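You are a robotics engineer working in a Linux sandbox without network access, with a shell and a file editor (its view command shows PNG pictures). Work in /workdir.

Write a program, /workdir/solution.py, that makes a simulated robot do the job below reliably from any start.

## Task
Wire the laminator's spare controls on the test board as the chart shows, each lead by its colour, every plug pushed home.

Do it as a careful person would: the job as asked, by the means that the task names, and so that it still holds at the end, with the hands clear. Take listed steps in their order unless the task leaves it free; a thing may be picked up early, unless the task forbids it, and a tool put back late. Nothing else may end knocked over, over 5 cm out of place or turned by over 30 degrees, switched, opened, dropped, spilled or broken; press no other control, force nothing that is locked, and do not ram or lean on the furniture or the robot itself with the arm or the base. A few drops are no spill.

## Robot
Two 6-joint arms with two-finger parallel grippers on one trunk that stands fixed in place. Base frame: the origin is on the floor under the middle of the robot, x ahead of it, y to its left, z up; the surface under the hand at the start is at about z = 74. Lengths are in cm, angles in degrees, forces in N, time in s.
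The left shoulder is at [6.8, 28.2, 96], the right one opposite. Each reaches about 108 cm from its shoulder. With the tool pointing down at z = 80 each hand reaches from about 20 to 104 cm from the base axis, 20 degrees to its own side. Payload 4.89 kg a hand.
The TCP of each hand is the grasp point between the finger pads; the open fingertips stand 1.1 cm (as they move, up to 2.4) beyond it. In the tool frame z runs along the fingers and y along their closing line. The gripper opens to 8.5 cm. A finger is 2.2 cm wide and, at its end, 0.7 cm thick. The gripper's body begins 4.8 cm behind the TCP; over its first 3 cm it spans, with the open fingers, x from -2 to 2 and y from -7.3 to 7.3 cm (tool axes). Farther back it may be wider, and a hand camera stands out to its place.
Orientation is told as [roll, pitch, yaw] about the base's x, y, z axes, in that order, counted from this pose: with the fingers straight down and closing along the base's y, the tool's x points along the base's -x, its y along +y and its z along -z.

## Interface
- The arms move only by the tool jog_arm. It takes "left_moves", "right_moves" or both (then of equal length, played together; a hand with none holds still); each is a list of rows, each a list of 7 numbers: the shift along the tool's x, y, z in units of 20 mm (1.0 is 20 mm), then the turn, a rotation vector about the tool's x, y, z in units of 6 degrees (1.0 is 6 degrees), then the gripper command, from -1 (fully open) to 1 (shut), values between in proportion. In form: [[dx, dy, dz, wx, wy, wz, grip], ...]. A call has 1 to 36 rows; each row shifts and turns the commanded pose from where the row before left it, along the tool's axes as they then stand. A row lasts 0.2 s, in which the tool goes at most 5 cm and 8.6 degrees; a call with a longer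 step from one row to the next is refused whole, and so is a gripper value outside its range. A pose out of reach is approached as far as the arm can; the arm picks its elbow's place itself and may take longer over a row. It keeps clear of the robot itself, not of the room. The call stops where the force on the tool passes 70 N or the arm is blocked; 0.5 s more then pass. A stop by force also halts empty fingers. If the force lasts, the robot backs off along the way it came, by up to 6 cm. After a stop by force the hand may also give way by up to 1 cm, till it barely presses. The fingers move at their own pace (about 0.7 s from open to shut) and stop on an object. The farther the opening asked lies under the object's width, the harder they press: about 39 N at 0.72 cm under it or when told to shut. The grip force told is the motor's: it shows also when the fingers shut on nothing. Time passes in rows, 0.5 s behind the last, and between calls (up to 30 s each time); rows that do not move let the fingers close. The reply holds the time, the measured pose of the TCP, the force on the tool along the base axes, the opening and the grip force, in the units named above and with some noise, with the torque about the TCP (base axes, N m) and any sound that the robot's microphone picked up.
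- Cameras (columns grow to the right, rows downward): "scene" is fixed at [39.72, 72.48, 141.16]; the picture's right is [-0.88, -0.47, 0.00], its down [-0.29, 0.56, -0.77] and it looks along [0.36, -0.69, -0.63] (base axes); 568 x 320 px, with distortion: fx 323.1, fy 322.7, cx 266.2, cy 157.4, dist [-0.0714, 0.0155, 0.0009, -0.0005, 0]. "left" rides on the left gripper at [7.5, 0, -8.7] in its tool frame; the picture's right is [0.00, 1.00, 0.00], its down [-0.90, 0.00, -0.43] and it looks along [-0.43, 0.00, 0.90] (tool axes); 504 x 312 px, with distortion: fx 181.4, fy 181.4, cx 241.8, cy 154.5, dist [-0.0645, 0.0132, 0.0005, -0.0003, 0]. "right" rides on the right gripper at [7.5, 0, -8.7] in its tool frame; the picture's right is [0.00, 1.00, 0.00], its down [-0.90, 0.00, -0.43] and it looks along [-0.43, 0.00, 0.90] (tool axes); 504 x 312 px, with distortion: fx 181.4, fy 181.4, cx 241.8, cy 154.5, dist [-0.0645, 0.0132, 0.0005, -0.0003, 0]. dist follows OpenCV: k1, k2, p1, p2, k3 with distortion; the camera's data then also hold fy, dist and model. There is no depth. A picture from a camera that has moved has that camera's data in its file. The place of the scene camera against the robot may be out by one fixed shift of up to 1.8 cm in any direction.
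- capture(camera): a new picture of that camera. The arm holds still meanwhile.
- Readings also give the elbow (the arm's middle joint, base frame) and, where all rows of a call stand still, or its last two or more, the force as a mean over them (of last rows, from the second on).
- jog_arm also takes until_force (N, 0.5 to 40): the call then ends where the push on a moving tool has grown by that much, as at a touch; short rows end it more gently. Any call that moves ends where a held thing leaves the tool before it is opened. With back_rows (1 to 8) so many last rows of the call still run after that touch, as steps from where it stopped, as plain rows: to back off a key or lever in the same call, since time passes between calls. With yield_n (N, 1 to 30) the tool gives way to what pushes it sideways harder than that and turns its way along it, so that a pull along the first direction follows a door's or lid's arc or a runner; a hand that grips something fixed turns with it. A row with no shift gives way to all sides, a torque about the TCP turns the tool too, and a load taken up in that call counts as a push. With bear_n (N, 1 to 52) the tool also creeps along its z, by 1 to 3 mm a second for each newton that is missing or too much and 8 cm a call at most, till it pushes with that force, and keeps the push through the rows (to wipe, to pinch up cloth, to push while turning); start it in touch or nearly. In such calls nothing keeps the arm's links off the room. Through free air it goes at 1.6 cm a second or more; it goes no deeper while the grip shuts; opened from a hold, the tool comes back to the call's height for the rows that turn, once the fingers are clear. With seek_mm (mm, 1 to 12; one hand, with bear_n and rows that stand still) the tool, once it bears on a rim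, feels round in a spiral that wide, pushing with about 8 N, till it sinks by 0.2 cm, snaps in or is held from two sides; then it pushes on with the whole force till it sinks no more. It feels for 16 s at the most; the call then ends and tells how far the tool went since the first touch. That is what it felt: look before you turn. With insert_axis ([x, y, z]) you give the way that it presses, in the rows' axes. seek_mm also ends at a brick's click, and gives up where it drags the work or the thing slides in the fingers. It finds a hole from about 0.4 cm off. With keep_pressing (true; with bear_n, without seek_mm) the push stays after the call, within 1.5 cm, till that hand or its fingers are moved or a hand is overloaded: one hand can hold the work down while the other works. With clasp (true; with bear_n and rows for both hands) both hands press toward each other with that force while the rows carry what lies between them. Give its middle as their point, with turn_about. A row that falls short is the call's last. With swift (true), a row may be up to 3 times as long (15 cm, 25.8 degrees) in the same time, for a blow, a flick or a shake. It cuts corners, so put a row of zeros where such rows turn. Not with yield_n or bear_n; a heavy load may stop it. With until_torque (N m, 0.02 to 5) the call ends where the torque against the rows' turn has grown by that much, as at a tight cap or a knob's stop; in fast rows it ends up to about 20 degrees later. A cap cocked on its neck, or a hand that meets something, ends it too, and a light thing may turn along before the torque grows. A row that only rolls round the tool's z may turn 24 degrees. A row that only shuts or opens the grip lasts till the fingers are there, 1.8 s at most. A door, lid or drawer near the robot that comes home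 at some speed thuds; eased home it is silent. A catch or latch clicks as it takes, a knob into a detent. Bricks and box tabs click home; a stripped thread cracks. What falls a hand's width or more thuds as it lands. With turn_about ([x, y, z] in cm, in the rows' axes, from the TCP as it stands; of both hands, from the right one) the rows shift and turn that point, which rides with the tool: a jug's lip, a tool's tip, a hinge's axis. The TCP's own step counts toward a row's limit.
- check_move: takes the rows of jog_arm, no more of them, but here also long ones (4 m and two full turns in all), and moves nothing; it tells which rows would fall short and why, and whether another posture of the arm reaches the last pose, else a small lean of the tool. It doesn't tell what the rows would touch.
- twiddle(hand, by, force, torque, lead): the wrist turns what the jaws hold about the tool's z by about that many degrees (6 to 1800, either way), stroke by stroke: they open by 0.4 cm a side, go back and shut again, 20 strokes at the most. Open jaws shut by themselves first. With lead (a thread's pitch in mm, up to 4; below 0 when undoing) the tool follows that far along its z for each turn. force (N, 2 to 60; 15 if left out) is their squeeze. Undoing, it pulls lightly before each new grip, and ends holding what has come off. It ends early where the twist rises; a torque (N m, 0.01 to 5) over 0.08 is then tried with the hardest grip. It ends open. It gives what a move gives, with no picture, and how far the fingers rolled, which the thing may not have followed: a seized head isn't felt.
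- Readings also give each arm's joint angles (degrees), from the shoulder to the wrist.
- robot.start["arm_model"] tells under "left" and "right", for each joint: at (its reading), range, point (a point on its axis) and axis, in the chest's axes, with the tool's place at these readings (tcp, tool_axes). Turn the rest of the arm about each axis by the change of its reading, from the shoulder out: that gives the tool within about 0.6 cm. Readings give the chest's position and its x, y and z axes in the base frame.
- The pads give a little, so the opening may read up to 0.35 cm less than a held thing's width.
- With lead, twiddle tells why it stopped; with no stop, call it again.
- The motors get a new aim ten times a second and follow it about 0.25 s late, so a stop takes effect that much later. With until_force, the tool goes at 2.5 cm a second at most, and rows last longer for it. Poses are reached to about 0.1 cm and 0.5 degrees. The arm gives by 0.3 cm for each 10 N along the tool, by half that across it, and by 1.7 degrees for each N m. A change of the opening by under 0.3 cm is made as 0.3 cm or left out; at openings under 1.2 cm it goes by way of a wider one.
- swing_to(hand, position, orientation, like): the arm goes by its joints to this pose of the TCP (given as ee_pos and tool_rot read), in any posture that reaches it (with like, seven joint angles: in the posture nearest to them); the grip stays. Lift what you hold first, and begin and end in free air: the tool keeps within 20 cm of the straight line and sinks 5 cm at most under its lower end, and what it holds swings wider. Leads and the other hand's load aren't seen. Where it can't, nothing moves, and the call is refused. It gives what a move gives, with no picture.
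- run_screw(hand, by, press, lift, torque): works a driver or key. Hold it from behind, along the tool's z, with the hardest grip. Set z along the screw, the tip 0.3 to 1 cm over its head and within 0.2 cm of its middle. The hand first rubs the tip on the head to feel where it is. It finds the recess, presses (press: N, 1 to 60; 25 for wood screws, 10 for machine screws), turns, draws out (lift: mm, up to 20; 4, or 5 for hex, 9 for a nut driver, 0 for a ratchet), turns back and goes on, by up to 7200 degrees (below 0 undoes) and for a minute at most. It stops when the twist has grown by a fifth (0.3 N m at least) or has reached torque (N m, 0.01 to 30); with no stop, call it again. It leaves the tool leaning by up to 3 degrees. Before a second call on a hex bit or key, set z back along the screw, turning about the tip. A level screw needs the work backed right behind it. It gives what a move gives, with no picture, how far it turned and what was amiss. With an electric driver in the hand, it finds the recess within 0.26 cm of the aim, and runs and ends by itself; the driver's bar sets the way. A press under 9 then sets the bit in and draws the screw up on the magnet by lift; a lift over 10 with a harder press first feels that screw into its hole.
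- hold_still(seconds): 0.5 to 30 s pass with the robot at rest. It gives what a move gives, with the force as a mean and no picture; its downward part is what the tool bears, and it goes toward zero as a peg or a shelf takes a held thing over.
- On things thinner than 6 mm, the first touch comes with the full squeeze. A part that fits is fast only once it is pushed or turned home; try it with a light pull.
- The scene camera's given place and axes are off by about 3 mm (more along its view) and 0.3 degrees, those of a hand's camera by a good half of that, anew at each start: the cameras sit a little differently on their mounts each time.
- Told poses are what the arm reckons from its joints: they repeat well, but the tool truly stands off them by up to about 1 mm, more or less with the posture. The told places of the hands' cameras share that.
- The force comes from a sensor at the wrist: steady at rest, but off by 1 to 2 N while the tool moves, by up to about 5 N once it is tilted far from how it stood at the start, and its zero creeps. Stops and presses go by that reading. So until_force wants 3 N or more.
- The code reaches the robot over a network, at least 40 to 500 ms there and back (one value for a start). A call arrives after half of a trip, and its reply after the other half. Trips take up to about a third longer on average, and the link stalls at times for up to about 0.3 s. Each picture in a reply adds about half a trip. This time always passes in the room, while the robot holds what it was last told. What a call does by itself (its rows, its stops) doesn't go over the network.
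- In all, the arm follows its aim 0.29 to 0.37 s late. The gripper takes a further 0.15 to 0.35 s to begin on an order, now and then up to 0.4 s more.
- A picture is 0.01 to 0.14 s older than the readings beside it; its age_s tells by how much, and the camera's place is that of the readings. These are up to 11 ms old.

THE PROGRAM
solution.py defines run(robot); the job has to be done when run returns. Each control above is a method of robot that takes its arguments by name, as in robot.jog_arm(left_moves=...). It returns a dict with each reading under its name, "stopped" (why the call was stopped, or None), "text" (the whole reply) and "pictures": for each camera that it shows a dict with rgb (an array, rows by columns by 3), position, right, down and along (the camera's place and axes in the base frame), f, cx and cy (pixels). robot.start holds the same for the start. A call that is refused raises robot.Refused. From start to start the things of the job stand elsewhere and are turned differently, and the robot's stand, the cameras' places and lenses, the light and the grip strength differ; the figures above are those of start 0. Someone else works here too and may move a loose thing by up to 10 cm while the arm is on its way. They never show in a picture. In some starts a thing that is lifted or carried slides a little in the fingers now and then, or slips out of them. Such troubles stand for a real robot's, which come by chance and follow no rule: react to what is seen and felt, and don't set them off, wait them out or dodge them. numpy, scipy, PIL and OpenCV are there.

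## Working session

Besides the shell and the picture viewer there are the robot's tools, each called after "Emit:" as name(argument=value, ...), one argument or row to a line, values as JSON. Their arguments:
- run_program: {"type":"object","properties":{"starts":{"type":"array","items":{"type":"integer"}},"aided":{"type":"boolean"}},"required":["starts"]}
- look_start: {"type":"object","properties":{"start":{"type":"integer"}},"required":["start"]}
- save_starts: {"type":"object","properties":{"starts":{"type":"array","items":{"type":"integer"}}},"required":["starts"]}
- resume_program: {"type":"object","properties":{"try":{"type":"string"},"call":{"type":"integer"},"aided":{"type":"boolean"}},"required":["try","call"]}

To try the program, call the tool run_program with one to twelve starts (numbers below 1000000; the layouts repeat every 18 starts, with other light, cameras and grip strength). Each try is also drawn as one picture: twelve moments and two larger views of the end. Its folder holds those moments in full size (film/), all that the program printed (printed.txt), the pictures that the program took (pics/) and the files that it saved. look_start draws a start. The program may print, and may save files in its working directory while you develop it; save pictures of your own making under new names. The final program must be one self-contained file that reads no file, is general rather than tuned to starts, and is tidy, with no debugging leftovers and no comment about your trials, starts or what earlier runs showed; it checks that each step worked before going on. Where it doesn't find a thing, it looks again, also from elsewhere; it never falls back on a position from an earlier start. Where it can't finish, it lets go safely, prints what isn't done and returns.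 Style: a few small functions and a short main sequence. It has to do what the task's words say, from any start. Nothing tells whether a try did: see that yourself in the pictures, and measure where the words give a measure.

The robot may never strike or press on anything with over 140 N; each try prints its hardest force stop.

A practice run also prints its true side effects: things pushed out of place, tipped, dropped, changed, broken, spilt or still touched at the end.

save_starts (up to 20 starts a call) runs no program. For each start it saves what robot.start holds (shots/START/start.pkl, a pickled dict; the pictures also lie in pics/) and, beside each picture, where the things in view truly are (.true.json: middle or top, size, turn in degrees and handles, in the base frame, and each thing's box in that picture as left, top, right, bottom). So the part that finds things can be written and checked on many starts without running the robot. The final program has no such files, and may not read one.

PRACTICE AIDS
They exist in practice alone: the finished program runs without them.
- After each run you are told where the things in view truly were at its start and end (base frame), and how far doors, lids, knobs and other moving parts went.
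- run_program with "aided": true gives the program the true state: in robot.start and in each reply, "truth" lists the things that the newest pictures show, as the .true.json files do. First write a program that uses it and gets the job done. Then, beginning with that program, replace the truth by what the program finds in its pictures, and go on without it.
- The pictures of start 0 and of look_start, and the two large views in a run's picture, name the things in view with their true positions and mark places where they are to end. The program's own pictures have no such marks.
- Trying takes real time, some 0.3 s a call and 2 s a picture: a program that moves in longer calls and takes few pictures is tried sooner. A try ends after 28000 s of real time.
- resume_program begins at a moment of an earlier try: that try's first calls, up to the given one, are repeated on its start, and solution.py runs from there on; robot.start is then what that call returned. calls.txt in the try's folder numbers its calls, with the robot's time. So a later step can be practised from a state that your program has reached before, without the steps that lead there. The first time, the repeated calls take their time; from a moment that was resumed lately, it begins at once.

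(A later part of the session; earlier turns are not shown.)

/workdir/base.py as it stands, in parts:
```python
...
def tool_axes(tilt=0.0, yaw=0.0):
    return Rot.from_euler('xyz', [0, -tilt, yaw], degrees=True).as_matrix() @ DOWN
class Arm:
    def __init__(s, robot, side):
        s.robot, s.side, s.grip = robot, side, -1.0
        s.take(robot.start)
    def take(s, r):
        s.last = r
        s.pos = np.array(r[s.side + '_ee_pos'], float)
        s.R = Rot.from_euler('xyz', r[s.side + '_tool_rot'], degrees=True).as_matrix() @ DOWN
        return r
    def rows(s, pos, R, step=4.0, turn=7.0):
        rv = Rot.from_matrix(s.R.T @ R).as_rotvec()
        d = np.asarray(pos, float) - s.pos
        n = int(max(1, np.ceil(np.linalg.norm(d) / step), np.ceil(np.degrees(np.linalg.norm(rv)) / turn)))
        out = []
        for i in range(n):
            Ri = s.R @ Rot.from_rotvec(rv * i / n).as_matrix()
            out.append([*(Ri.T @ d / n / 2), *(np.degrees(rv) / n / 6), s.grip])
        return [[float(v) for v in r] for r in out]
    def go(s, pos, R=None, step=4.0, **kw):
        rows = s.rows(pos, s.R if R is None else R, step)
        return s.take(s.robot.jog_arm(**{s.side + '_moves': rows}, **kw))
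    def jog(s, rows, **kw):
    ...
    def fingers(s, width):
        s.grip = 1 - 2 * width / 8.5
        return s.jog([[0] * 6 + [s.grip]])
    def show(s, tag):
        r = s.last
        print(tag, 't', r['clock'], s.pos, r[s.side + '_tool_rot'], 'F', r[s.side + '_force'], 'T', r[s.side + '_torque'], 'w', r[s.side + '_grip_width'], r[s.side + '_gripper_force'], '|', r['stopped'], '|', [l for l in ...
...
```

View /workdir/tmp/a.png

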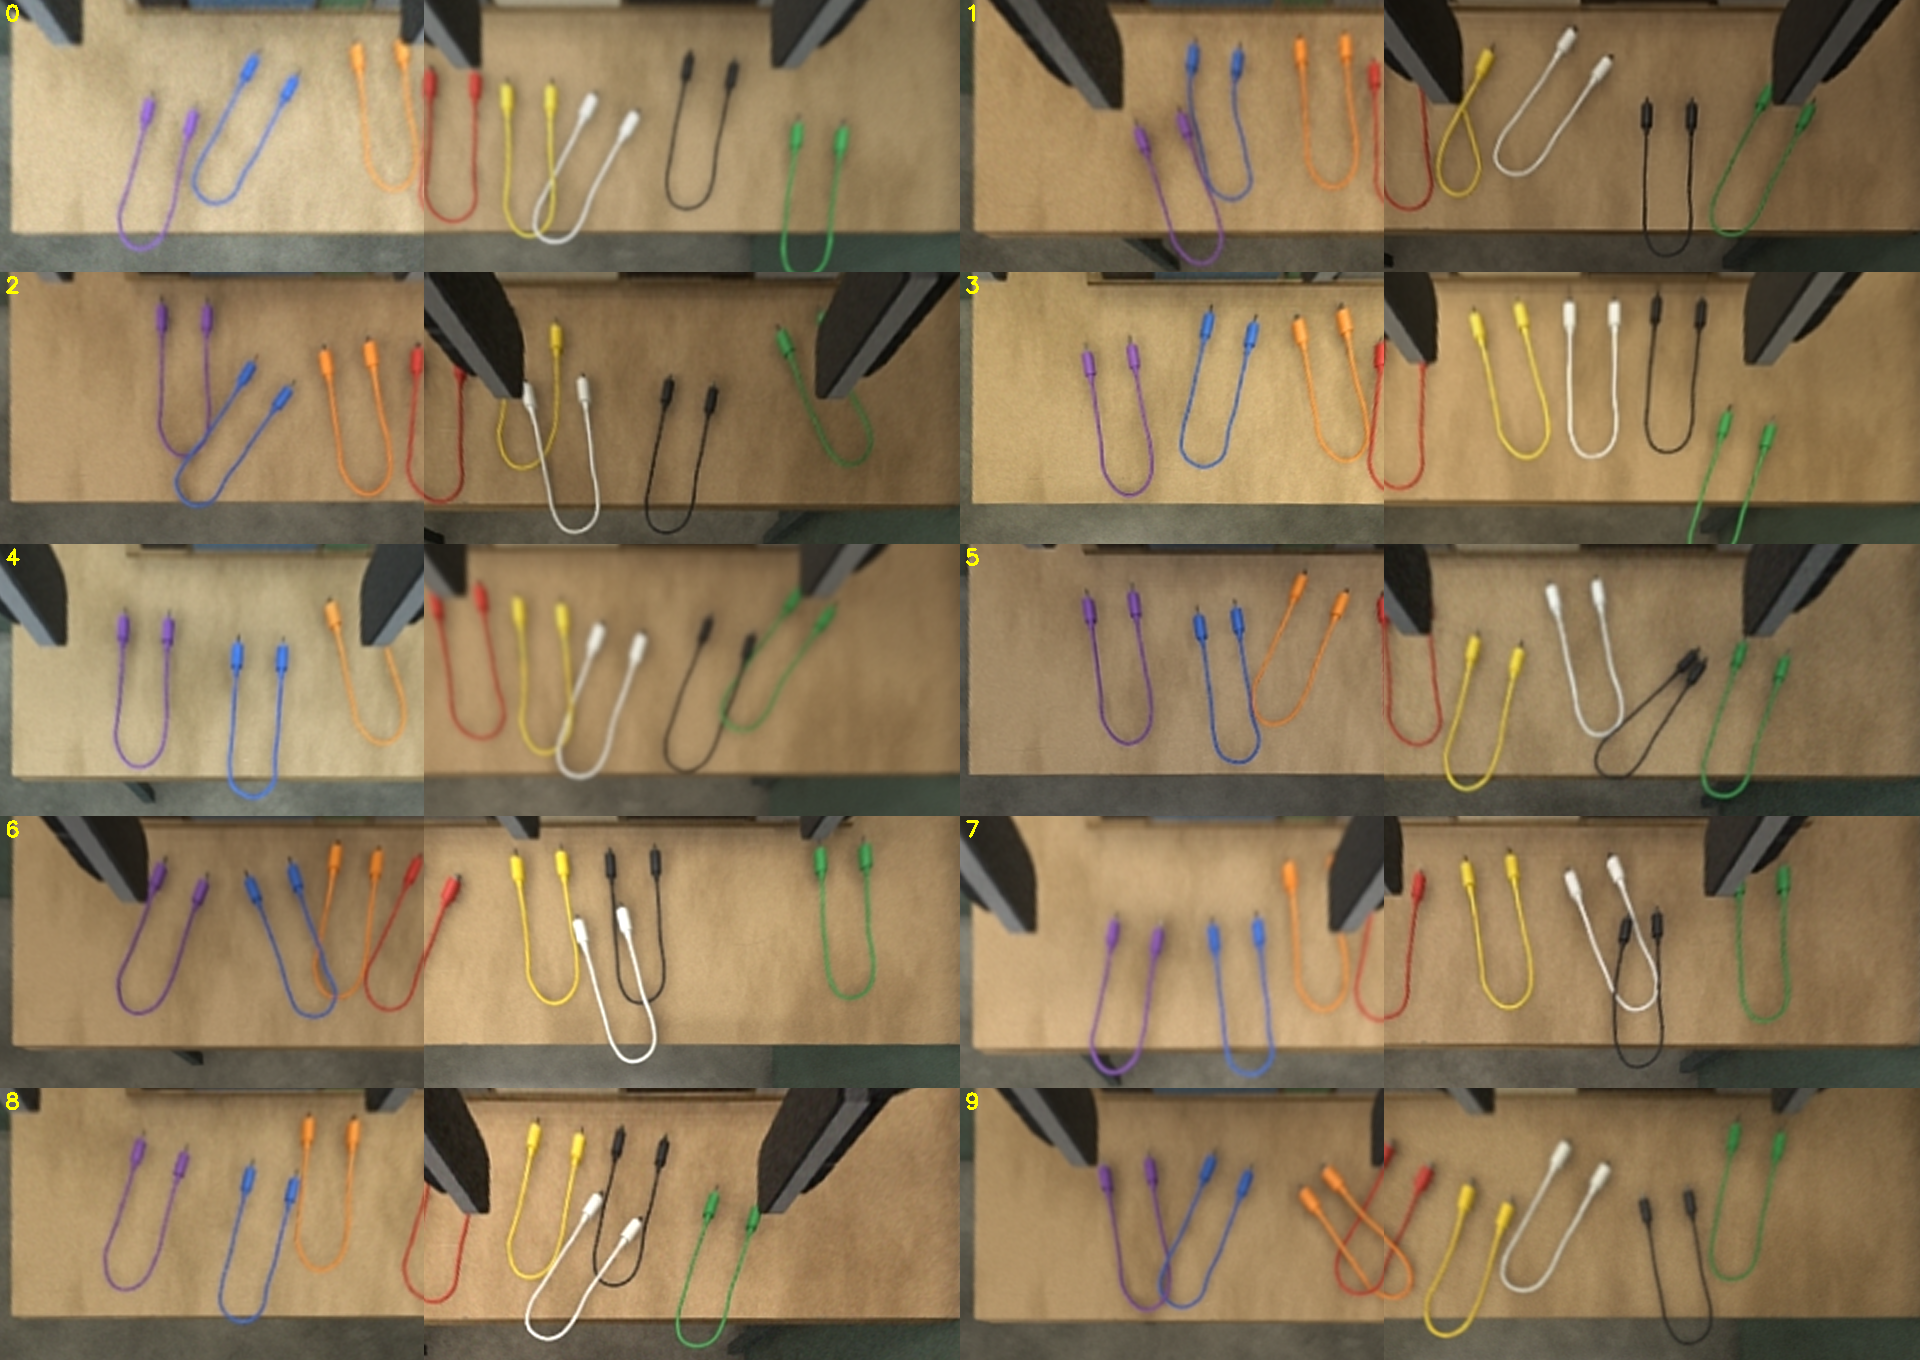

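View /workdir/tmp/b.png

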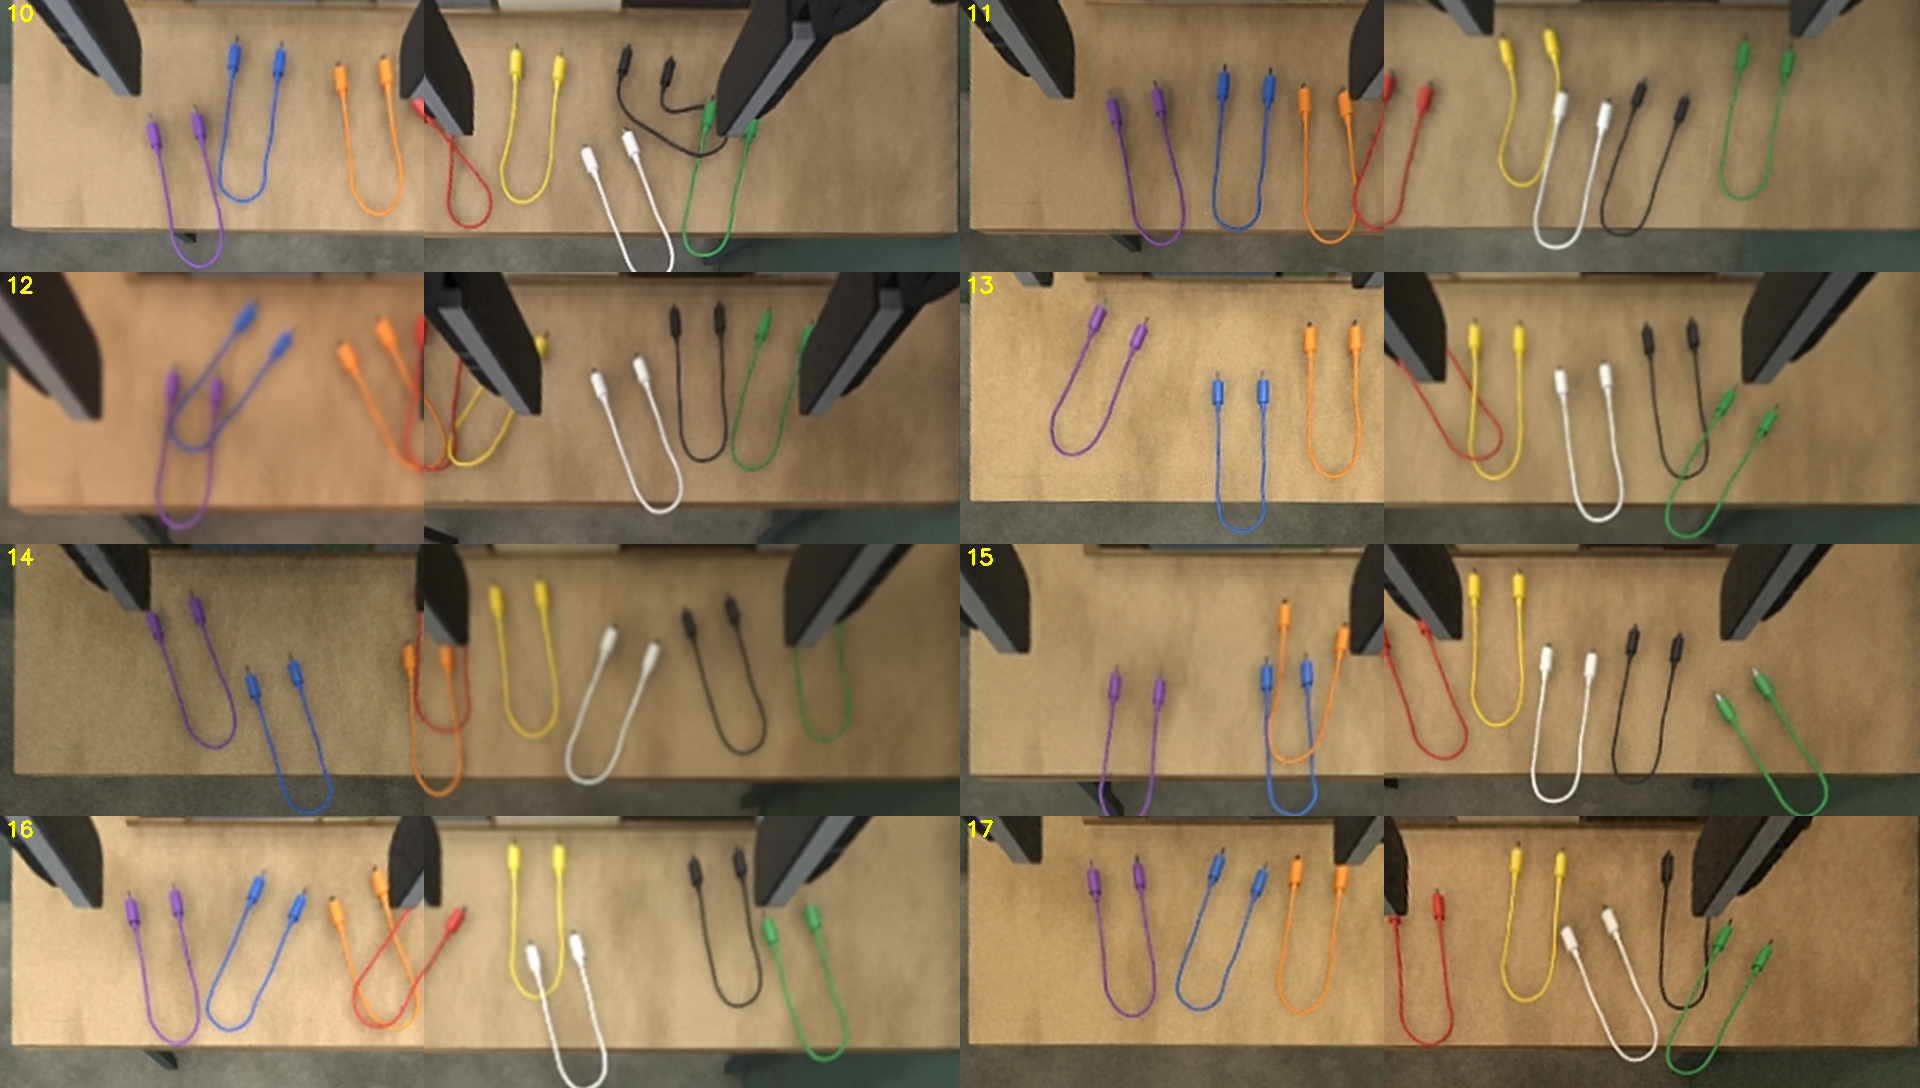

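Emit:
run_program(
  starts=[0,18,36],
  aided=true,
)

```text
start 0: the program ran to its end; ended at 62 s after 54 calls; force stops 0; side effects: none; picture: runs/004_start0/film.png
truly, at the start (base frame, cm): blue lead middle [69.6, 33.0, 74.3]; blue plug middle [80.1, 30.6, 74.7], turned -118.0 degrees; blue plug middle [77.5, 25.7, 74.7], turned -118.0 degrees; purple lead middle [64.0, 43.4, 74.3]; purple plug middle [74.6, 43.5, 74.7], turned -104.0 degrees; purple plug middle [73.2, 38.0, 74.7], turned -104.0 degrees; red lead middle [67.4, 5.9, 74.3]; red plug middle [77.6, 8.2, 74.7], turned -93.0 degrees; red plug middle [77.3, 2.6, 74.7], turned -93.0 degrees; orange lead middle [71.5, 13.1, 74.3]; orange plug middle [81.1, 17.3, 74.7], turned -82.0 degrees; orange plug middle [81.9, 11.7, 74.7], turned -82.0 degrees; white lead middle [64.6, -9.2, 74.4]; white plug middle [74.7, -11.4, 74.7], turned -116.0 degrees; white plug middle [72.5, -16.5, 74.7], turned -120.0 degrees; yellow lead middle [65.6, -4.0, 74.4]
truly, at the end (base frame, cm): blue lead middle [73.3, 37.9, 75.5]; blue plug middle [85.9, 41.7, 78.0], turned -90.0 degrees; blue plug middle [77.6, 25.7, 74.7], turned -140.0 degrees; purple lead middle [64.0, 43.4, 74.3]; purple plug middle [74.6, 43.5, 74.7], turned -104.0 degrees; purple plug middle [73.3, 38.1, 74.7], turned -105.0 degrees; red lead middle [73.4, 11.5, 75.5]; red plug middle [85.6, 13.0, 78.0], turned -90.0 degrees; red plug middle [78.5, 1.9, 74.7], turned -126.0 degrees; orange lead middle [71.5, 13.1, 74.3]; orange plug middle [81.1, 17.3, 74.7], turned -82.0 degrees; orange plug middle [81.9, 11.7, 74.7], turned -82.0 degrees; white lead middle [64.6, -9.2, 74.4]; white plug middle [74.7, -11.4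, 74.7], turned -116.0 degrees; white plug middle [72.5, -16.5, 74.7], turned -120.0 degrees; yellow lead middle [65.6, -4.0, 74.4]
     79.96110061]
near t 45.8 [83.9  12.98 79.92] [-0.2, -15.3, -0.1] F [0.2, -0.5, -0.1] T [0.11, 0.04, 0.04] w 1.41 39.1 | None | [] 75.1
zero t 47.0 [83.88 12.97 79.91] [-0.2, -15.2, -0.2] F [0.3, -0.4, -0.1] T [0.1, 0.05, 0.04] w 1.41 39.1 | None | [] 76.8
step t 47.9 [84.09 12.98 79.89] [-0.2, -15.2, -0.2] F [-0.4, -0.7, -0.5] T [0.13, -0.06, 0.04] w 1.41 38.9 | None | [] 79.4
step t 48.8 [84.22 12.96 79.94] [-0.2, -15.2, -0.1] F [-1.6, 0.3, 0.3] T [0.15, -0.07, 0.08] w 1.41 39.0 | None | [] 81.4
step t 49.8 [84.37 12.95 79.95] [-0.2, -15.1, -0.1] F [-3.0, 0.1, 1.1] T [0.12, 0.0, 0.04] w 1.41 38.8 | None | [] 83.2
step t 50.7 [84.51 12.96 79.95] [-0.2, -15.0, -0.2] F [-6.0, 0.9, 1.3] T [0.06, 0.03, 0.03] w 1.41 38.5 | None | [] 85.1
step t 51.7 [84.64 12.94 79.95] [-0.1, -14.8, -0.1] F [-9.1, 2.1, 0.8] T [0.11, 0.06, 0.09] w 1.41 39.0 | None | [] 86.9
step t 52.6 [84.79 12.95 79.96] [-0.1, -14.8, -0.1] F [-9.7, 1.7, 0.7] T [0.08, 0.19, 0.06] w 1.41 39.3 | None | [] 88.9
step t 53.6 [84.94 12.96 79.96] [-0.1, -14.8, -0.2] F [-10.4, 0.8, 1.1] T [0.17, 0.06, 0.1] w 1.41 39.2 | None | [] 91.4
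step t 54.5 [85.11 12.96 79.95] [-0.1, -14.7, -0.1] F [-11.8, 1.3, 2.2] T [0.14, 0.11, 0.08] w 1.41 38.9 | None | ['heard: snap'] 94.1
step t 55.5 [85.14 12.95 79.94] [0.0, -14.3, -0.1] F [-19.2, 2.5, 3.1] T [0.24, 0.25, 0.11] w 1.41 38.7 | None | [] 96.2
step t 56.4 [85.24 12.94 79.91] [0.0, -14.2, -0.2] F [-20.1, 1.9, 2.6] T [0.21, 0.33, 0.12] w 1.41 39.1 | None | [] 97.8
step t 57.4 [85.28 12.93 79.9 ] [0.0, -14.0, -0.2] F [-26.1, 3.5, 2.9] T [0.23, 0.36, 0.14] w 1.41 38.3 | None | [] 99.8
step t 58.3 [85.3  12.95 79.89] [0.1, -13.6, -0.1] F [-31.2, 4.0, 3.6] T [0.28, 0.51, 0.19] w 1.41 38.7 | None | [] 102.2
[{'name': 'red plug', 'centre': [85.6, 13.0, 78.0], 'size': [1.4, 1.4, 4.6], 'yaw': -90.0, 'tilt': 90, 'foot_top_z': [77.3, 78.7]}, {'name': 'red plug', 'centre': [78.5, 1.9, 74.7], 'size': [1.4, 1.4, 4.6], 'yaw': -126.0, 'tilt': 90, 'foot_top_z': [73.9, 75.5]}]
open t 60.7 [85.3  12.96 79.88] [0.1, -13.6, -0.1] F [-0.4, -0.9, 0.3] T [0.16, -0.03, 0.06] w 2.63 0.1 | None | [] 107.9
away t 62.0 [84.81 12.93 84.76] [-0.1, -16.5, 0.0] F [-0.2, -0.9, 0.2] T [0.15, 0.01, 0.06] w 2.63 0.0 | None | [] 109.4
[{'name': 'red plug', 'centre': [85.6, 13.0, 78.0], 'size': [1.4, 1.4, 4.6], 'yaw': -90.0, 'tilt': 90, 'foot_top_z': [77.3, 78.7]}, {'name': 'red plug', 'centre': [78.5, 1.9, 74.7], 'size': [1.4, 1.4, 4.6], 'yaw': -126.0, 'tilt': 90, 'foot_top_z': [73.9, 75.5]}]

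start 18: the program ran to its end; ended at 72 s after 54 calls; force stops 0; side effects: none; picture: runs/004_start18/film.png
truly, at the start (base frame, cm): blue lead middle [69.6, 33.1, 74.3]; blue plug middle [80.1, 30.7, 74.7], turned -118.0 degrees; blue plug middle [77.5, 25.7, 74.7], turned -118.0 degrees; purple lead middle [63.9, 43.4, 74.3]; purple plug middle [74.6, 43.5, 74.7], turned -104.0 degrees; purple plug middle [73.2, 38.1, 74.7], turned -104.0 degrees; red lead middle [67.4, 5.9, 74.3]; red plug middle [77.6, 8.3, 74.7], turned -93.0 degrees; red plug middle [77.3, 2.7, 74.7], turned -93.0 degrees; orange lead middle [71.5, 13.1, 74.3]; orange plug middle [81.1, 17.3, 74.7], turned -82.0 degrees; orange plug middle [81.9, 11.7, 74.7], turned -82.0 degrees; white lead middle [64.6, -9.2, 74.4]; white plug middle [74.7, -11.3, 74.7], turned -116.0 degrees; white plug middle [72.5, -16.4, 74.7], turned -120.0 degrees; yellow lead middle [65.6, -4.0, 74.4]
truly, at the end (base frame, cm): blue lead middle [73.3, 37.9, 75.5]; blue plug middle [85.9, 41.7, 78.0], turned -90.0 degrees; blue plug middle [77.6, 25.7, 74.7], turned -140.0 degrees; purple lead middle [63.9, 43.4, 74.3]; purple plug middle [74.6, 43.5, 74.7], turned -104.0 degrees; purple plug middle [73.2, 38.1, 74.7], turned -104.0 degrees; red lead middle [73.4, 11.5, 75.5]; red plug middle [85.6, 13.0, 78.0], turned -90.0 degrees; red plug middle [78.6, 1.9, 74.7], turned -126.0 degrees; orange lead middle [71.5, 13.1, 74.3]; orange plug middle [81.1, 17.3, 74.7], turned -82.0 degrees; orange plug middle [81.9, 11.7, 74.7], turned -82.0 degrees; white lead middle [64.6, -9.2, 74.4]; white plug middle [74.7, -11.3, 74.7], turned -116.0 degrees; white plug middle [72.5, -16.4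, 74.7], turned -120.0 degrees; yellow lead middle [65.6, -4.0, 74.4]
5862343]
near t 52.4 [83.8  13.07 79.98] [0.0, -15.2, 0.1] F [-0.5, -0.2, -0.1] T [0.01, -0.09, 0.01] w 1.41 32.4 | None | [] 84.4
zero t 53.7 [83.78 13.04 79.99] [0.0, -15.2, 0.1] F [-0.6, -0.1, 0.1] T [0.0, -0.1, 0.0] w 1.41 32.7 | None | [] 86.8
step t 54.8 [83.97 13.02 79.99] [0.0, -15.2, 0.1] F [-0.9, -0.1, 0.3] T [0.01, -0.14, 0.01] w 1.41 32.0 | None | [] 89.3
step t 55.9 [84.12 13.01 80.  ] [0.0, -15.2, 0.0] F [-2.5, -0.9, 0.5] T [-0.04, -0.12, -0.04] w 1.41 32.5 | None | [] 91.7
step t 57.0 [84.23 13.   80.02] [-0.1, -15.0, -0.1] F [-5.4, -2.3, 0.6] T [-0.06, -0.1, -0.06] w 1.41 32.9 | None | [] 93.7
step t 58.0 [84.33 13.01 80.  ] [0.0, -14.9, 0.0] F [-8.4, -0.9, 1.3] T [-0.01, -0.08, -0.02] w 1.41 32.7 | None | [] 95.9
step t 59.1 [84.43 13.01 80.01] [0.0, -14.7, 0.0] F [-11.3, 0.1, 1.3] T [-0.1, 0.05, -0.04] w 1.41 32.8 | None | [] 97.9
step t 60.3 [84.55 13.   80.04] [0.1, -14.5, 0.0] F [-16.9, 0.0, 1.7] T [-0.01, 0.13, -0.01] w 1.41 32.9 | None | [] 100.7
step t 61.4 [84.59 13.   80.04] [0.1, -14.3, 0.0] F [-19.1, 0.5, 2.1] T [-0.04, 0.15, -0.01] w 1.41 33.4 | None | [] 102.5
step t 62.5 [84.71 13.01 79.9 ] [0.1, -14.1, 0.0] F [-20.6, -0.1, 1.6] T [0.02, 0.24, -0.01] w 1.41 32.7 | None | [] 105.5
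step t 63.6 [85.01 12.99 79.88] [0.1, -14.2, 0.0] F [-18.2, -0.6, 1.4] T [0.0, 0.17, -0.02] w 1.41 32.7 | None | ['heard: snap'] 109.9
step t 64.7 [85.13 12.98 79.9 ] [0.1, -14.2, 0.0] F [-19.4, 0.4, 1.8] T [-0.05, 0.28, -0.02] w 1.41 32.7 | None | [] 113.6
step t 65.8 [85.15 12.98 79.91] [0.1, -13.8, -0.1] F [-26.4, 0.6, 3.0] T [0.02, 0.42, 0.01] w 1.41 33.1 | None | [] 117.0
step t 66.9 [85.24 13.   79.87] [0.1, -13.6, -0.1] F [-28.5, 0.8, 3.6] T [-0.01, 0.45, 0.01] w 1.41 32.9 | None | [] 119.3
[{'name': 'red plug', 'centre': [85.6, 13.0, 78.0], 'size': [1.4, 1.4, 4.6], 'yaw': -90.0, 'tilt': 91, 'foot_top_z': [77.2, 78.7]}, {'name': 'red plug', 'centre': [78.6, 1.9, 74.7], 'size': [1.4, 1.4, 4.6], 'yaw': -126.0, 'tilt': 90, 'foot_top_z': [73.9, 75.5]}]
open t 69.7 [85.24 13.   79.87] [0.1, -13.6, -0.1] F [-0.6, 0.2, 0.7] T [-0.03, -0.08, 0.0] w 2.56 0.0 | None | [] 124.1
away t 71.0 [84.7  13.08 84.8 ] [0.0, -16.6, 0.3] F [-0.5, -0.1, 0.8] T [0.03, -0.08, 0.0] w 2.56 0.1 | None | [] 125.7
[{'name': 'red plug', 'centre': [85.6, 13.0, 78.0], 'size': [1.4, 1.4, 4.6], 'yaw': -90.0, 'tilt': 91, 'foot_top_z': [77.2, 78.7]}, {'name': 'red plug', 'centre': [78.6, 1.9, 74.7], 'size': [1.4, 1.4, 4.6], 'yaw': -126.0, 'tilt': 90, 'foot_top_z': [73.9, 75.5]}]

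start 36: the program ran to its end; ended at 58 s after 53 calls; force stops 0; side effects: none; picture: runs/004_start36/film.png
truly, at the start (base frame, cm): blue lead middle [69.6, 33.1, 74.3]; blue plug middle [80.1, 30.7, 74.7], turned -118.0 degrees; blue plug middle [77.5, 25.7, 74.7], turned -118.0 degrees; purple lead middle [63.9, 43.4, 74.3]; purple plug middle [74.6, 43.5, 74.7], turned -104.0 degrees; purple plug middle [73.2, 38.1, 74.7], turned -104.0 degrees; red lead middle [67.4, 5.9, 74.3]; red plug middle [77.6, 8.3, 74.7], turned -93.0 degrees; red plug middle [77.3, 2.7, 74.7], turned -93.0 degrees; orange lead middle [71.5, 13.1, 74.3]; orange plug middle [81.1, 17.3, 74.7], turned -82.0 degrees; orange plug middle [81.9, 11.7, 74.7], turned -82.0 degrees; white lead middle [64.6, -9.2, 74.4]; white plug middle [74.7, -11.3, 74.7], turned -116.0 degrees; white plug middle [72.5, -16.4, 74.7], turned -120.0 degrees; yellow lead middle [65.6, -4.0, 74.4]
truly, at the end (base frame, cm): blue lead middle [73.4, 37.9, 75.5]; blue plug middle [85.8, 41.7, 78.0], turned -90.0 degrees; blue plug middle [77.7, 25.7, 74.7], turned -139.0 degrees; purple lead middle [63.9, 43.4, 74.3]; purple plug middle [74.6, 43.5, 74.7], turned -104.0 degrees; purple plug middle [73.2, 38.1, 74.7], turned -104.0 degrees; red lead middle [73.4, 11.5, 75.5]; red plug middle [85.6, 13.0, 78.0], turned -90.0 degrees; red plug middle [78.6, 2.0, 74.7], turned -125.0 degrees; orange lead middle [71.5, 13.1, 74.3]; orange plug middle [81.1, 17.3, 74.7], turned -82.0 degrees; orange plug middle [81.9, 11.7, 74.7], turned -82.0 degrees; white lead middle [64.6, -9.2, 74.4]; white plug middle [74.7, -11.3, 74.7], turned -116.0 degrees; white plug middle [72.5, -16.4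, 74.7], turned -120.0 degrees; yellow lead middle [65.6, -4.0, 74.4]
.         79.9423578 ]
near t 42.2 [83.8  13.04 79.87] [-0.2, -15.0, 0.2] F [-0.1, 0.3, -0.2] T [-0.07, -0.03, 0.0] w 1.4 36.2 | None | [] 70.2
zero t 43.4 [83.79 13.03 79.89] [-0.2, -15.0, 0.2] F [0.1, 0.4, -0.5] T [-0.07, -0.01, 0.0] w 1.4 35.6 | None | [] 71.6
step t 44.3 [84.04 13.06 79.87] [-0.2, -15.0, 0.2] F [0.9, 0.3, 0.3] T [-0.06, 0.13, -0.01] w 1.4 35.8 | None | [] 73.8
step t 45.2 [84.15 12.92 79.96] [-0.3, -15.0, 0.0] F [-1.7, -1.6, 0.9] T [-0.18, -0.03, -0.1] w 1.4 35.6 | None | [] 75.7
step t 46.1 [84.31 12.93 79.96] [-0.3, -14.8, 0.0] F [-4.6, -1.6, 0.7] T [-0.13, 0.02, -0.06] w 1.4 35.9 | None | [] 77.6
step t 47.0 [84.39 12.92 79.97] [-0.3, -14.7, 0.0] F [-6.6, -1.0, 1.0] T [-0.16, 0.08, -0.05] w 1.4 35.6 | None | [] 79.5
step t 47.9 [84.49 12.94 79.97] [-0.3, -14.6, 0.0] F [-8.7, -2.3, 0.8] T [-0.09, 0.21, -0.05] w 1.4 35.4 | None | [] 81.2
step t 48.8 [84.58 12.91 79.97] [-0.3, -14.4, 0.0] F [-13.7, -1.3, 1.7] T [-0.06, 0.26, -0.03] w 1.4 35.9 | None | [] 83.3
step t 49.7 [84.68 12.89 79.98] [-0.2, -14.1, 0.0] F [-17.7, 0.3, 2.5] T [-0.11, 0.28, -0.03] w 1.4 35.4 | None | [] 85.6
step t 50.6 [84.93 12.91 79.9 ] [-0.3, -14.3, 0.0] F [-15.3, -1.1, 2.3] T [-0.1, 0.22, -0.04] w 1.4 36.2 | None | [] 87.3
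step t 51.5 [85.11 12.92 79.91] [-0.2, -14.2, 0.0] F [-15.6, -0.8, 2.1] T [-0.03, 0.23, -0.01] w 1.4 35.8 | None | ['heard: snap'] 90.8
step t 52.4 [85.12 12.92 79.92] [-0.2, -14.0, 0.0] F [-21.2, 0.6, 3.0] T [-0.04, 0.32, 0.0] w 1.4 36.2 | None | [] 92.4
step t 53.3 [85.18 12.9  79.89] [-0.2, -13.6, 0.1] F [-25.5, 0.7, 3.8] T [-0.03, 0.49, 0.03] w 1.4 35.9 | None | [] 94.1
step t 54.2 [85.26 12.92 79.89] [-0.1, -13.4, 0.0] F [-29.4, 1.3, 4.9] T [0.04, 0.57, 0.03] w 1.4 35.6 | None | [] 95.8
[{'name': 'red plug', 'centre': [85.6, 13.0, 78.0], 'size': [1.4, 1.4, 4.6], 'yaw': -90.0, 'tilt': 91, 'foot_top_z': [77.2, 78.7]}, {'name': 'red plug', 'centre': [78.6, 2.0, 74.7], 'size': [1.4, 1.4, 4.6], 'yaw': -125.0, 'tilt': 90, 'foot_top_z': [73.9, 75.5]}]
open t 56.5 [85.26 12.93 79.89] [-0.1, -13.4, 0.0] F [0.1, -0.2, 0.1] T [0.0, 0.01, 0.02] w 2.56 0.1 | None | [] 101.0
away t 57.7 [84.83 13.04 84.73] [-0.4, -16.4, 0.1] F [1.0, 0.1, -1.0] T [-0.03, 0.1, 0.0] w 2.56 0.2 | None | [] 102.6
[{'name': 'red plug', 'centre': [85.6, 13.0, 78.0], 'size': [1.4, 1.4, 4.6], 'yaw': -90.0, 'tilt': 91, 'foot_top_z': [77.2, 78.7]}, {'name': 'red plug', 'centre': [78.6, 2.0, 74.7], 'size': [1.4, 1.4, 4.6], 'yaw': -125.0, 'tilt': 90, 'foot_top_z': [73.9, 75.5]}]
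```

```bash
cd /workdir; for s in 0 18; do cut -c1-170 runs/004_start$s/printed.txt | grep -v "^\[{" | head -28; done;  grep step runs/004_start36/printed.txt | cut -c1-170 | head -14
```

```text
go t 1.9 [68.04 36.72 95.01] [-0.1, 0.1, -0.1] F [0.5, 0.0, 0.4] T [0.0, 0.09, 0.01] w 8.51 0.1 | None | [] 2.6
still t 3.5 [68.01 36.71 95.01] [0.0, 0.0, 0.0] F [0.3, -0.4, -0.3] T [0.06, 0.06, 0.02] w 8.51 0.1 | None | [] 3.7
zero t 4.5 [68.01 36.71 95.01] [0.0, 0.0, 0.0] F [0.1, -0.4, -0.2] T [0.05, 0.03, 0.01] w 8.51 0.1 | None | [] 4.4
above t 7.0 [79.37 30.99 79.69] [-0.2, -15.0, -27.9] F [-0.3, -0.4, 0.7] T [0.11, -0.01, 0.04] w 2.55 0.1 | None | [] 8.5
down t 9.0 [79.35 31.   76.67] [0.2, -15.2, -28.0] F [0.1, -0.8, 0.3] T [0.15, 0.04, 0.07] w 2.55 0.1 | None | [] 10.3
shut t 10.3 [79.34 31.   76.67] [0.2, -15.2, -28.0] F [0.0, -0.7, 0.2] T [0.13, 0.04, 0.06] w 1.41 38.5 | None | [] 11.7
local [-0.1675188   0.          2.08692965]
lift t 11.7 [79.37 30.99 79.9 ] [0.1, -14.6, -28.0] F [-0.3, -0.8, -0.2] T [0.14, -0.02, 0.04] w 1.41 39.3 | None | [] 14.2
home [84.99805213 41.7        79.97246219]
near t 13.6 [83.35 41.74 79.95] [-0.3, -15.3, -0.1] F [-0.4, -1.0, -0.6] T [0.18, -0.08, 0.05] w 1.41 39.3 | None | [] 18.9
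zero t 14.8 [83.34 41.69 79.95] [-0.3, -15.3, -0.2] F [-0.4, -0.8, -0.4] T [0.15, -0.08, 0.04] w 1.41 38.7 | None | [] 21.0
step t 15.7 [83.53 41.7  79.97] [-0.3, -15.3, -0.2] F [-0.5, -0.5, -0.1] T [0.13, -0.07, 0.04] w 1.41 38.3 | None | [] 22.9
step t 16.6 [83.68 41.65 79.94] [-0.3, -15.3, -0.2] F [-0.2, -0.8, 0.1] T [0.14, 0.0, 0.05] w 1.41 38.8 | None | [] 25.0
step t 17.6 [83.88 41.68 79.95] [-0.2, -15.3, -0.2] F [-0.8, -0.5, 0.6] T [0.18, 0.01, 0.06] w 1.41 38.3 | None | [] 26.9
step t 18.5 [84.04 41.69 79.95] [-0.3, -15.1, -0.2] F [-3.5, 0.3, 0.3] T [0.07, -0.02, 0.04] w 1.41 38.8 | None | [] 28.7
step t 19.5 [84.19 41.68 79.94] [-0.3, -15.1, -0.2] F [-4.2, 0.1, 0.5] T [0.08, 0.0, 0.04] w 1.41 39.3 | None | [] 30.6
step t 20.4 [84.4  41.67 79.97] [-0.3, -15.1, -0.2] F [-5.3, -1.5, -0.2] T [0.17, -0.02, 0.07] w 1.41 38.8 | None | [] 32.8
step t 21.4 [84.5  41.68 79.98] [-0.3, -14.9, -0.2] F [-7.9, -1.0, 1.1] T [0.08, 0.09, 0.04] w 1.41 38.8 | None | [] 34.7
step t 22.3 [84.61 41.67 79.99] [-0.3, -14.8, -0.2] F [-11.3, -0.4, 1.7] T [0.08, 0.07, 0.04] w 1.41 39.0 | None | [] 36.4
step t 23.3 [84.75 41.67 79.99] [-0.3, -14.8, -0.2] F [-11.2, -0.1, 1.3] T [0.11, 0.1, 0.05] w 1.41 39.5 | None | [] 38.4
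step t 24.2 [85.   41.68 79.97] [-0.3, -14.8, -0.2] F [-11.4, -0.9, 2.3] T [0.08, 0.13, 0.03] w 1.41 39.2 | None | ['heard: snap'] 40.4
step t 25.2 [85.05 41.67 79.97] [-0.3, -14.6, -0.1] F [-15.3, 0.1, 3.4] T [0.1, 0.21, 0.06] w 1.41 39.1 | None | [] 42.2
step t 26.1 [85.15 41.66 79.92] [-0.3, -14.2, -0.1] F [-19.3, 0.0, 2.1] T [0.13, 0.39, 0.05] w 1.41 38.7 | None | [] 44.0
step t 27.0 [85.2  41.66 79.87] [-0.3, -14.1, -0.1] F [-21.9, -1.1, 1.5] T [0.24, 0.4, 0.1] w 1.41 39.5 | None | [] 45.4
step t 28.0 [85.21 41.66 79.87] [-0.3, -13.8, -0.1] F [-29.3, -0.7, 2.7] T [0.21, 0.46, 0.12] w 1.41 39.1 | None | [] 47.7
open t 30.4 [85.21 41.66 79.87] [-0.3, -13.8, -0.1] F [-0.3, -1.0, 0.5] T [0.18, 0.0, 0.06] w 2.63 0.0 | None | [] 52.1
away t 31.7 [84.61 41.74 84.74] [-0.1, -16.2, -0.1] F [-0.1, -0.7, 0.3] T [0.14, -0.01, 0.03] w 2.63 0.0 | None | [] 54.1
go t 34.7 [68.03  7.82 94.82] [0.1, -0.2, 0.1] F [-0.1, 0.2, 0.2] T [-0.01, 0.03, 0.0] w 2.63 0.1 | None | [] 58.0
go t 1.6 [67.98 36.68 95.04] [0.0, 0.0, 0.0] F [-0.3, -0.4, 0.2] T [0.05, -0.05, 0.0] w 8.51 0.1 | None | [] 1.2
still t 3.4 [67.97 36.69 95.02] [0.0, 0.0, 0.0] F [-0.2, 0.0, 0.0] T [0.01, -0.04, 0.01] w 8.51 0.1 | None | [] 2.5
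zero t 4.5 [67.97 36.69 95.02] [0.0, 0.0, 0.0] F [-0.2, -0.4, 0.2] T [0.05, -0.04, 0.01] w 8.51 0.1 | None | [] 3.3
above t 6.8 [79.31 31.05 79.67] [0.0, -15.0, -28.1] F [-0.8, -0.4, 0.5] T [0.06, -0.09, 0.01] w 2.59 0.0 | None | [] 5.5
down t 8.9 [79.42 31.09 76.62] [-0.1, -15.1, -28.0] F [-1.0, -0.4, 1.5] T [0.09, -0.03, 0.05] w 2.59 0.0 | None | [] 7.5
shut t 10.3 [79.44 31.1  76.67] [-0.1, -15.1, -28.0] F [-0.4, -0.7, 1.1] T [0.06, -0.04, 0.02] w 1.41 32.9 | None | [] 9.1
local [-0.08591475  0.          2.06370548]
lift t 11.8 [79.43 31.12 79.85] [-0.1, -15.1, -28.0] F [-0.2, -0.7, -0.4] T [0.11, -0.06, 0.01] w 1.41 32.9 | None | [] 11.9
home [85.08288645 41.7        79.97115004]
near t 14.0 [83.43 41.7  80.01] [0.4, -15.1, 0.2] F [-0.5, -0.2, 0.0] T [0.03, -0.09, 0.01] w 1.41 33.0 | None | [] 17.2
zero t 15.3 [83.43 41.68 80.03] [0.3, -15.1, 0.2] F [-0.3, 0.0, 0.2] T [0.0, -0.06, 0.0] w 1.41 32.9 | None | [] 18.8
step t 16.4 [83.56 41.67 80.01] [0.3, -15.0, 0.2] F [-0.4, -0.2, 0.3] T [0.04, -0.06, 0.01] w 1.41 32.5 | None | [] 20.6
step t 17.5 [83.75 41.72 80.03] [0.3, -15.0, 0.2] F [-0.7, -0.2, 0.5] T [0.02, -0.1, 0.01] w 1.41 33.2 | None | [] 22.5
step t 18.6 [83.96 41.67 79.98] [0.3, -14.9, 0.2] F [-2.9, 0.4, -0.8] T [-0.01, -0.13, 0.01] w 1.41 33.1 | None | [] 25.0
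step t 19.8 [84.1  41.65 79.96] [0.3, -14.8, 0.2] F [-5.1, -0.4, 0.1] T [0.01, -0.07, 0.0] w 1.41 33.1 | None | [] 27.1
step t 20.8 [84.32 41.65 79.97] [0.3, -14.8, 0.2] F [-3.6, -0.6, -1.3] T [0.03, 0.03, 0.01] w 1.41 32.8 | None | [] 29.8
step t 21.9 [84.47 41.68 79.97] [0.3, -14.8, 0.2] F [-6.9, -0.2, 0.3] T [-0.03, -0.05, 0.0] w 1.41 32.4 | None | [] 31.7
step t 23.0 [84.54 41.68 80.  ] [0.3, -14.6, 0.2] F [-8.8, 0.0, -0.6] T [-0.08, 0.06, -0.01] w 1.41 32.9 | None | [] 33.6
step t 24.1 [84.68 41.68 80.  ] [0.3, -14.5, 0.2] F [-12.5, -0.5, 1.3] T [-0.02, 0.03, -0.02] w 1.41 32.8 | None | [] 35.8
step t 25.1 [84.85 41.68 79.97] [0.3, -14.6, 0.2] F [-10.2, -0.7, -0.8] T [0.03, 0.05, 0.01] w 1.41 32.5 | None | [] 37.8
step t 26.3 [85.07 41.7  79.97] [0.3, -14.6, 0.2] F [-10.5, -0.7, 1.6] T [0.0, 0.02, -0.01] w 1.41 32.4 | None | ['heard: snap'] 40.7
step t 27.4 [85.08 41.7  79.97] [0.3, -14.4, 0.2] F [-15.5, -0.5, 0.5] T [0.01, 0.03, -0.02] w 1.41 32.9 | None | [] 43.1
step t 28.4 [85.13 41.68 79.96] [0.3, -13.9, 0.2] F [-22.1, 0.6, 0.6] T [0.05, 0.24, -0.03] w 1.41 33.0 | None | [] 46.0
step t 29.5 [85.25 41.68 79.92] [0.3, -13.8, 0.1] F [-25.0, 0.2, 0.7] T [0.1, 0.26, 0.0] w 1.41 32.7 | None | [] 48.6
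step t 30.6 [85.3  41.68 79.91] [0.3, -13.5, 0.1] F [-32.0, 0.2, 3.7] T [0.03, 0.39, -0.08] w 1.41 33.0 | None | [] 51.9
open t 33.4 [85.29 41.7  79.91] [0.3, -13.5, 0.1] F [-1.0, -0.3, 0.2] T [0.04, -0.15, 0.02] w 2.62 0.1 | None | [] 57.4
away t 34.8 [84.72 41.75 84.82] [-0.1, -16.5, 0.2] F [-0.2, -0.3, 0.0] T [0.04, -0.05, 0.03] w 2.62 0.1 | None | [] 58.6
go t 39.0 [67.9   8.04 94.98] [0.1, -0.2, -0.1] F [-0.5, 0.4, -0.3] T [-0.05, -0.08, 0.01] w 2.62 0.0 | None | [] 63.1
step t 14.7 [83.53 41.73 80.05] [0.2, -14.9, -0.1] F [0.3, 0.1, -0.4] T [-0.04, 0.05, 0.02] w 1.4 35.2 | None | [] 21.7
step t 15.6 [83.74 41.73 80.04] [0.1, -14.9, -0.1] F [-0.5, -1.2, 0.2] T [0.02, 0.08, 0.0] w 1.4 35.6 | None | [] 23.3
step t 16.5 [83.91 41.62 80.05] [0.0, -14.8, -0.3] F [-2.1, -3.2, -0.3] T [-0.11, 0.1, -0.11] w 1.4 35.7 | None | [] 25.2
step t 17.4 [84.06 41.61 80.06] [0.0, -14.7, -0.3] F [-4.8, -3.2, 0.3] T [-0.11, 0.2, -0.11] w 1.4 36.1 | None | [] 27.1
step t 18.3 [84.25 41.61 80.08] [0.0, -14.7, -0.2] F [-4.0, -2.0, -0.5] T [-0.11, 0.22, -0.08] w 1.4 35.9 | None | [] 29.0
step t 19.2 [84.4  41.61 80.08] [0.0, -14.7, -0.2] F [-5.3, -1.8, 0.3] T [-0.12, 0.15, -0.08] w 1.4 35.8 | None | [] 31.1
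step t 20.1 [84.47 41.59 80.07] [0.0, -14.5, -0.2] F [-8.7, -1.9, 1.2] T [-0.09, 0.19, -0.07] w 1.4 35.7 | None | [] 32.6
step t 21.0 [84.55 41.62 80.1 ] [0.0, -14.3, -0.3] F [-12.3, -2.8, 1.4] T [-0.16, 0.31, -0.12] w 1.4 35.8 | None | [] 34.8
step t 21.9 [84.62 41.63 80.09] [0.0, -14.2, -0.2] F [-16.2, -2.3, 2.8] T [-0.15, 0.33, -0.09] w 1.4 35.8 | None | [] 36.9
step t 22.9 [84.88 41.6  80.07] [0.0, -14.3, -0.2] F [-14.3, -2.7, 2.3] T [0.02, 0.25, -0.03] w 1.4 35.7 | None | [] 39.2
step t 23.8 [85.09 41.6  80.08] [0.0, -14.3, -0.2] F [-15.4, -2.9, 2.0] T [-0.06, 0.22, -0.07] w 1.4 35.6 | None | ['heard: snap'] 41.2
step t 24.7 [85.11 41.6  80.08] [0.0, -14.0, -0.2] F [-23.0, -1.9, 3.1] T [-0.06, 0.3, -0.04] w 1.4 35.7 | None | [] 43.2
step t 25.6 [85.13 41.62 80.07] [0.0, -13.5, -0.1] F [-28.3, -2.9, 3.5] T [0.0, 0.57, -0.01] w 1.4 35.9 | None | [] 44.9
step t 44.3 [84.04 13.06 79.87] [-0.2, -15.0, 0.2] F [0.9, 0.3, 0.3] T [-0.06, 0.13, -0.01] w 1.4 35.8 | None | [] 73.8
```

```bash
cd /workdir; python3 - <<'EOF'
s=open('base.py').read()
s=s.replace("""        s.take(robot.start)
""","""        s.take(robot.start)
        s.aim, s.aimR = s.pos, s.R
""")
s=s.replace("rv = Rot.from_matrix(s.R.T @ R)","rv = Rot.from_matrix(s.aimR.T @ R)").replace("d = np.asarray(pos, float) - s.pos","d = np.asarray(pos, float) - s.aim").replace("Ri = s.R @","Ri = s.aimR @")
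s=s.replace("""        rows = s.rows(pos, s.R if R is None else R, step)
        return s.take(s.robot.jog_arm(**{s.side + '_moves': rows}, **kw))""","""        R = s.aimR if R is None else R
        rows = s.rows(pos, R, step)
        r = s.take(s.robot.jog_arm(**{s.side + '_moves': rows}, **kw))
        s.aim, s.aimR = (s.pos, s.R) if r['stopped'] else (np.asarray(pos, float), R)
        return r""")
open('base.py','w').write(s)
EOF
cat base.py > solution.py; cat >> solution.py <<'EOF'
def run(robot):
    log = []
    L, Rr = Arm(robot, 'left'), Arm(robot, 'right')
    def snap(side, tag):
        r = robot.capture(camera=side)
        log.append((tag, side, r['pictures'][side], r['truth']))
        return r
    for a, s in ((Rr, -1), (L, 1)):
        a.grip = 1 - 2 * 2.8 / 8.5
        for y in (30, 12):
            a.go([72, s * y, 86], tool_axes(15)); snap(a.side, 'board')
        for x, y in ((77, 10), (81, 24), (77, 38)):
            a.go([x, s * y, 91.5], tool_axes(0)); snap(a.side, 'survey')
    a = L
    TILT = 12
    Rr.go([72, -8, 92], Rot.from_euler('x', 60, degrees=True).as_matrix() @ tool_axes(0, 90)) if False else None
    Rr.go([72, -8, 92], tool_axes(55, 70)); Rr.show('watch')
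    r = snap('right', 'watch')
    r = snap('left', 'x')
    ps = [t for t in r['truth'] if t['name'] == 'purple plug']
    t = max(ps, key=lambda t: t['centre'][1])
    yaw = t['yaw'] + 90
    u = np.array([np.cos(np.radians(yaw)), np.sin(np.radians(yaw)), 0])
    c = np.array(t['centre']) - u * 0.15
    R = tool_axes(TILT, yaw)
    tcp = c - u * 0.15 - R[:, 2] * 2.05
    a.go(tcp + [0, 0, 4.5] + u + 4 * R[:, 1], R); snap('left', 'hover')
    a.go(tcp + [0, 0, 4.5] + u, R); snap('left', 'hover')
    a.go(tcp + [0, 0, 1], R)
    a.go(tcp, R, step=1, until_force=5); a.show('down')
    a.fingers(0); a.show('shut')
    local = a.R.T @ (c - a.pos); local[1] = 0
    def tell(tag):
        a.show(tag)
        r = snap('right', tag); snap('left', tag)
        print('    ', [(t['name'], t['centre'], t.get('yaw'), t.get('tilt')) for t in r['truth'] if t['name'] in ('purple plug', 'blue plug')])
    a.go([76, a.pos[1] - 3, 92], tool_axes(TILT, 0), step=3); tell('half')
    a.go([78, 30, 113], step=3); tell('top')
    a.take(robot.hold_still(seconds=0.5)); tell('top2')
    a.take(robot.hold_still(seconds=1)); tell('top3')
    a.go([82, 20, 113], step=2); tell('over')
    a.go([80, 20, 107], step=2); tell('touch')
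    a.go([70, 23, 95], step=2); tell('lay')
    a.go([72, 30, 86], step=2); tell('lay2')
    R = tool_axes(TILT, 0)
    home = np.array([86.0 - 1.3, 30.5, 78.0]) - R @ local
    a.go(home - [2.5, 0, 0], step=2); tell('near')
    pickle.dump(log, open('log.pkl', 'wb'))
EOF
```

```text
(no output)
```

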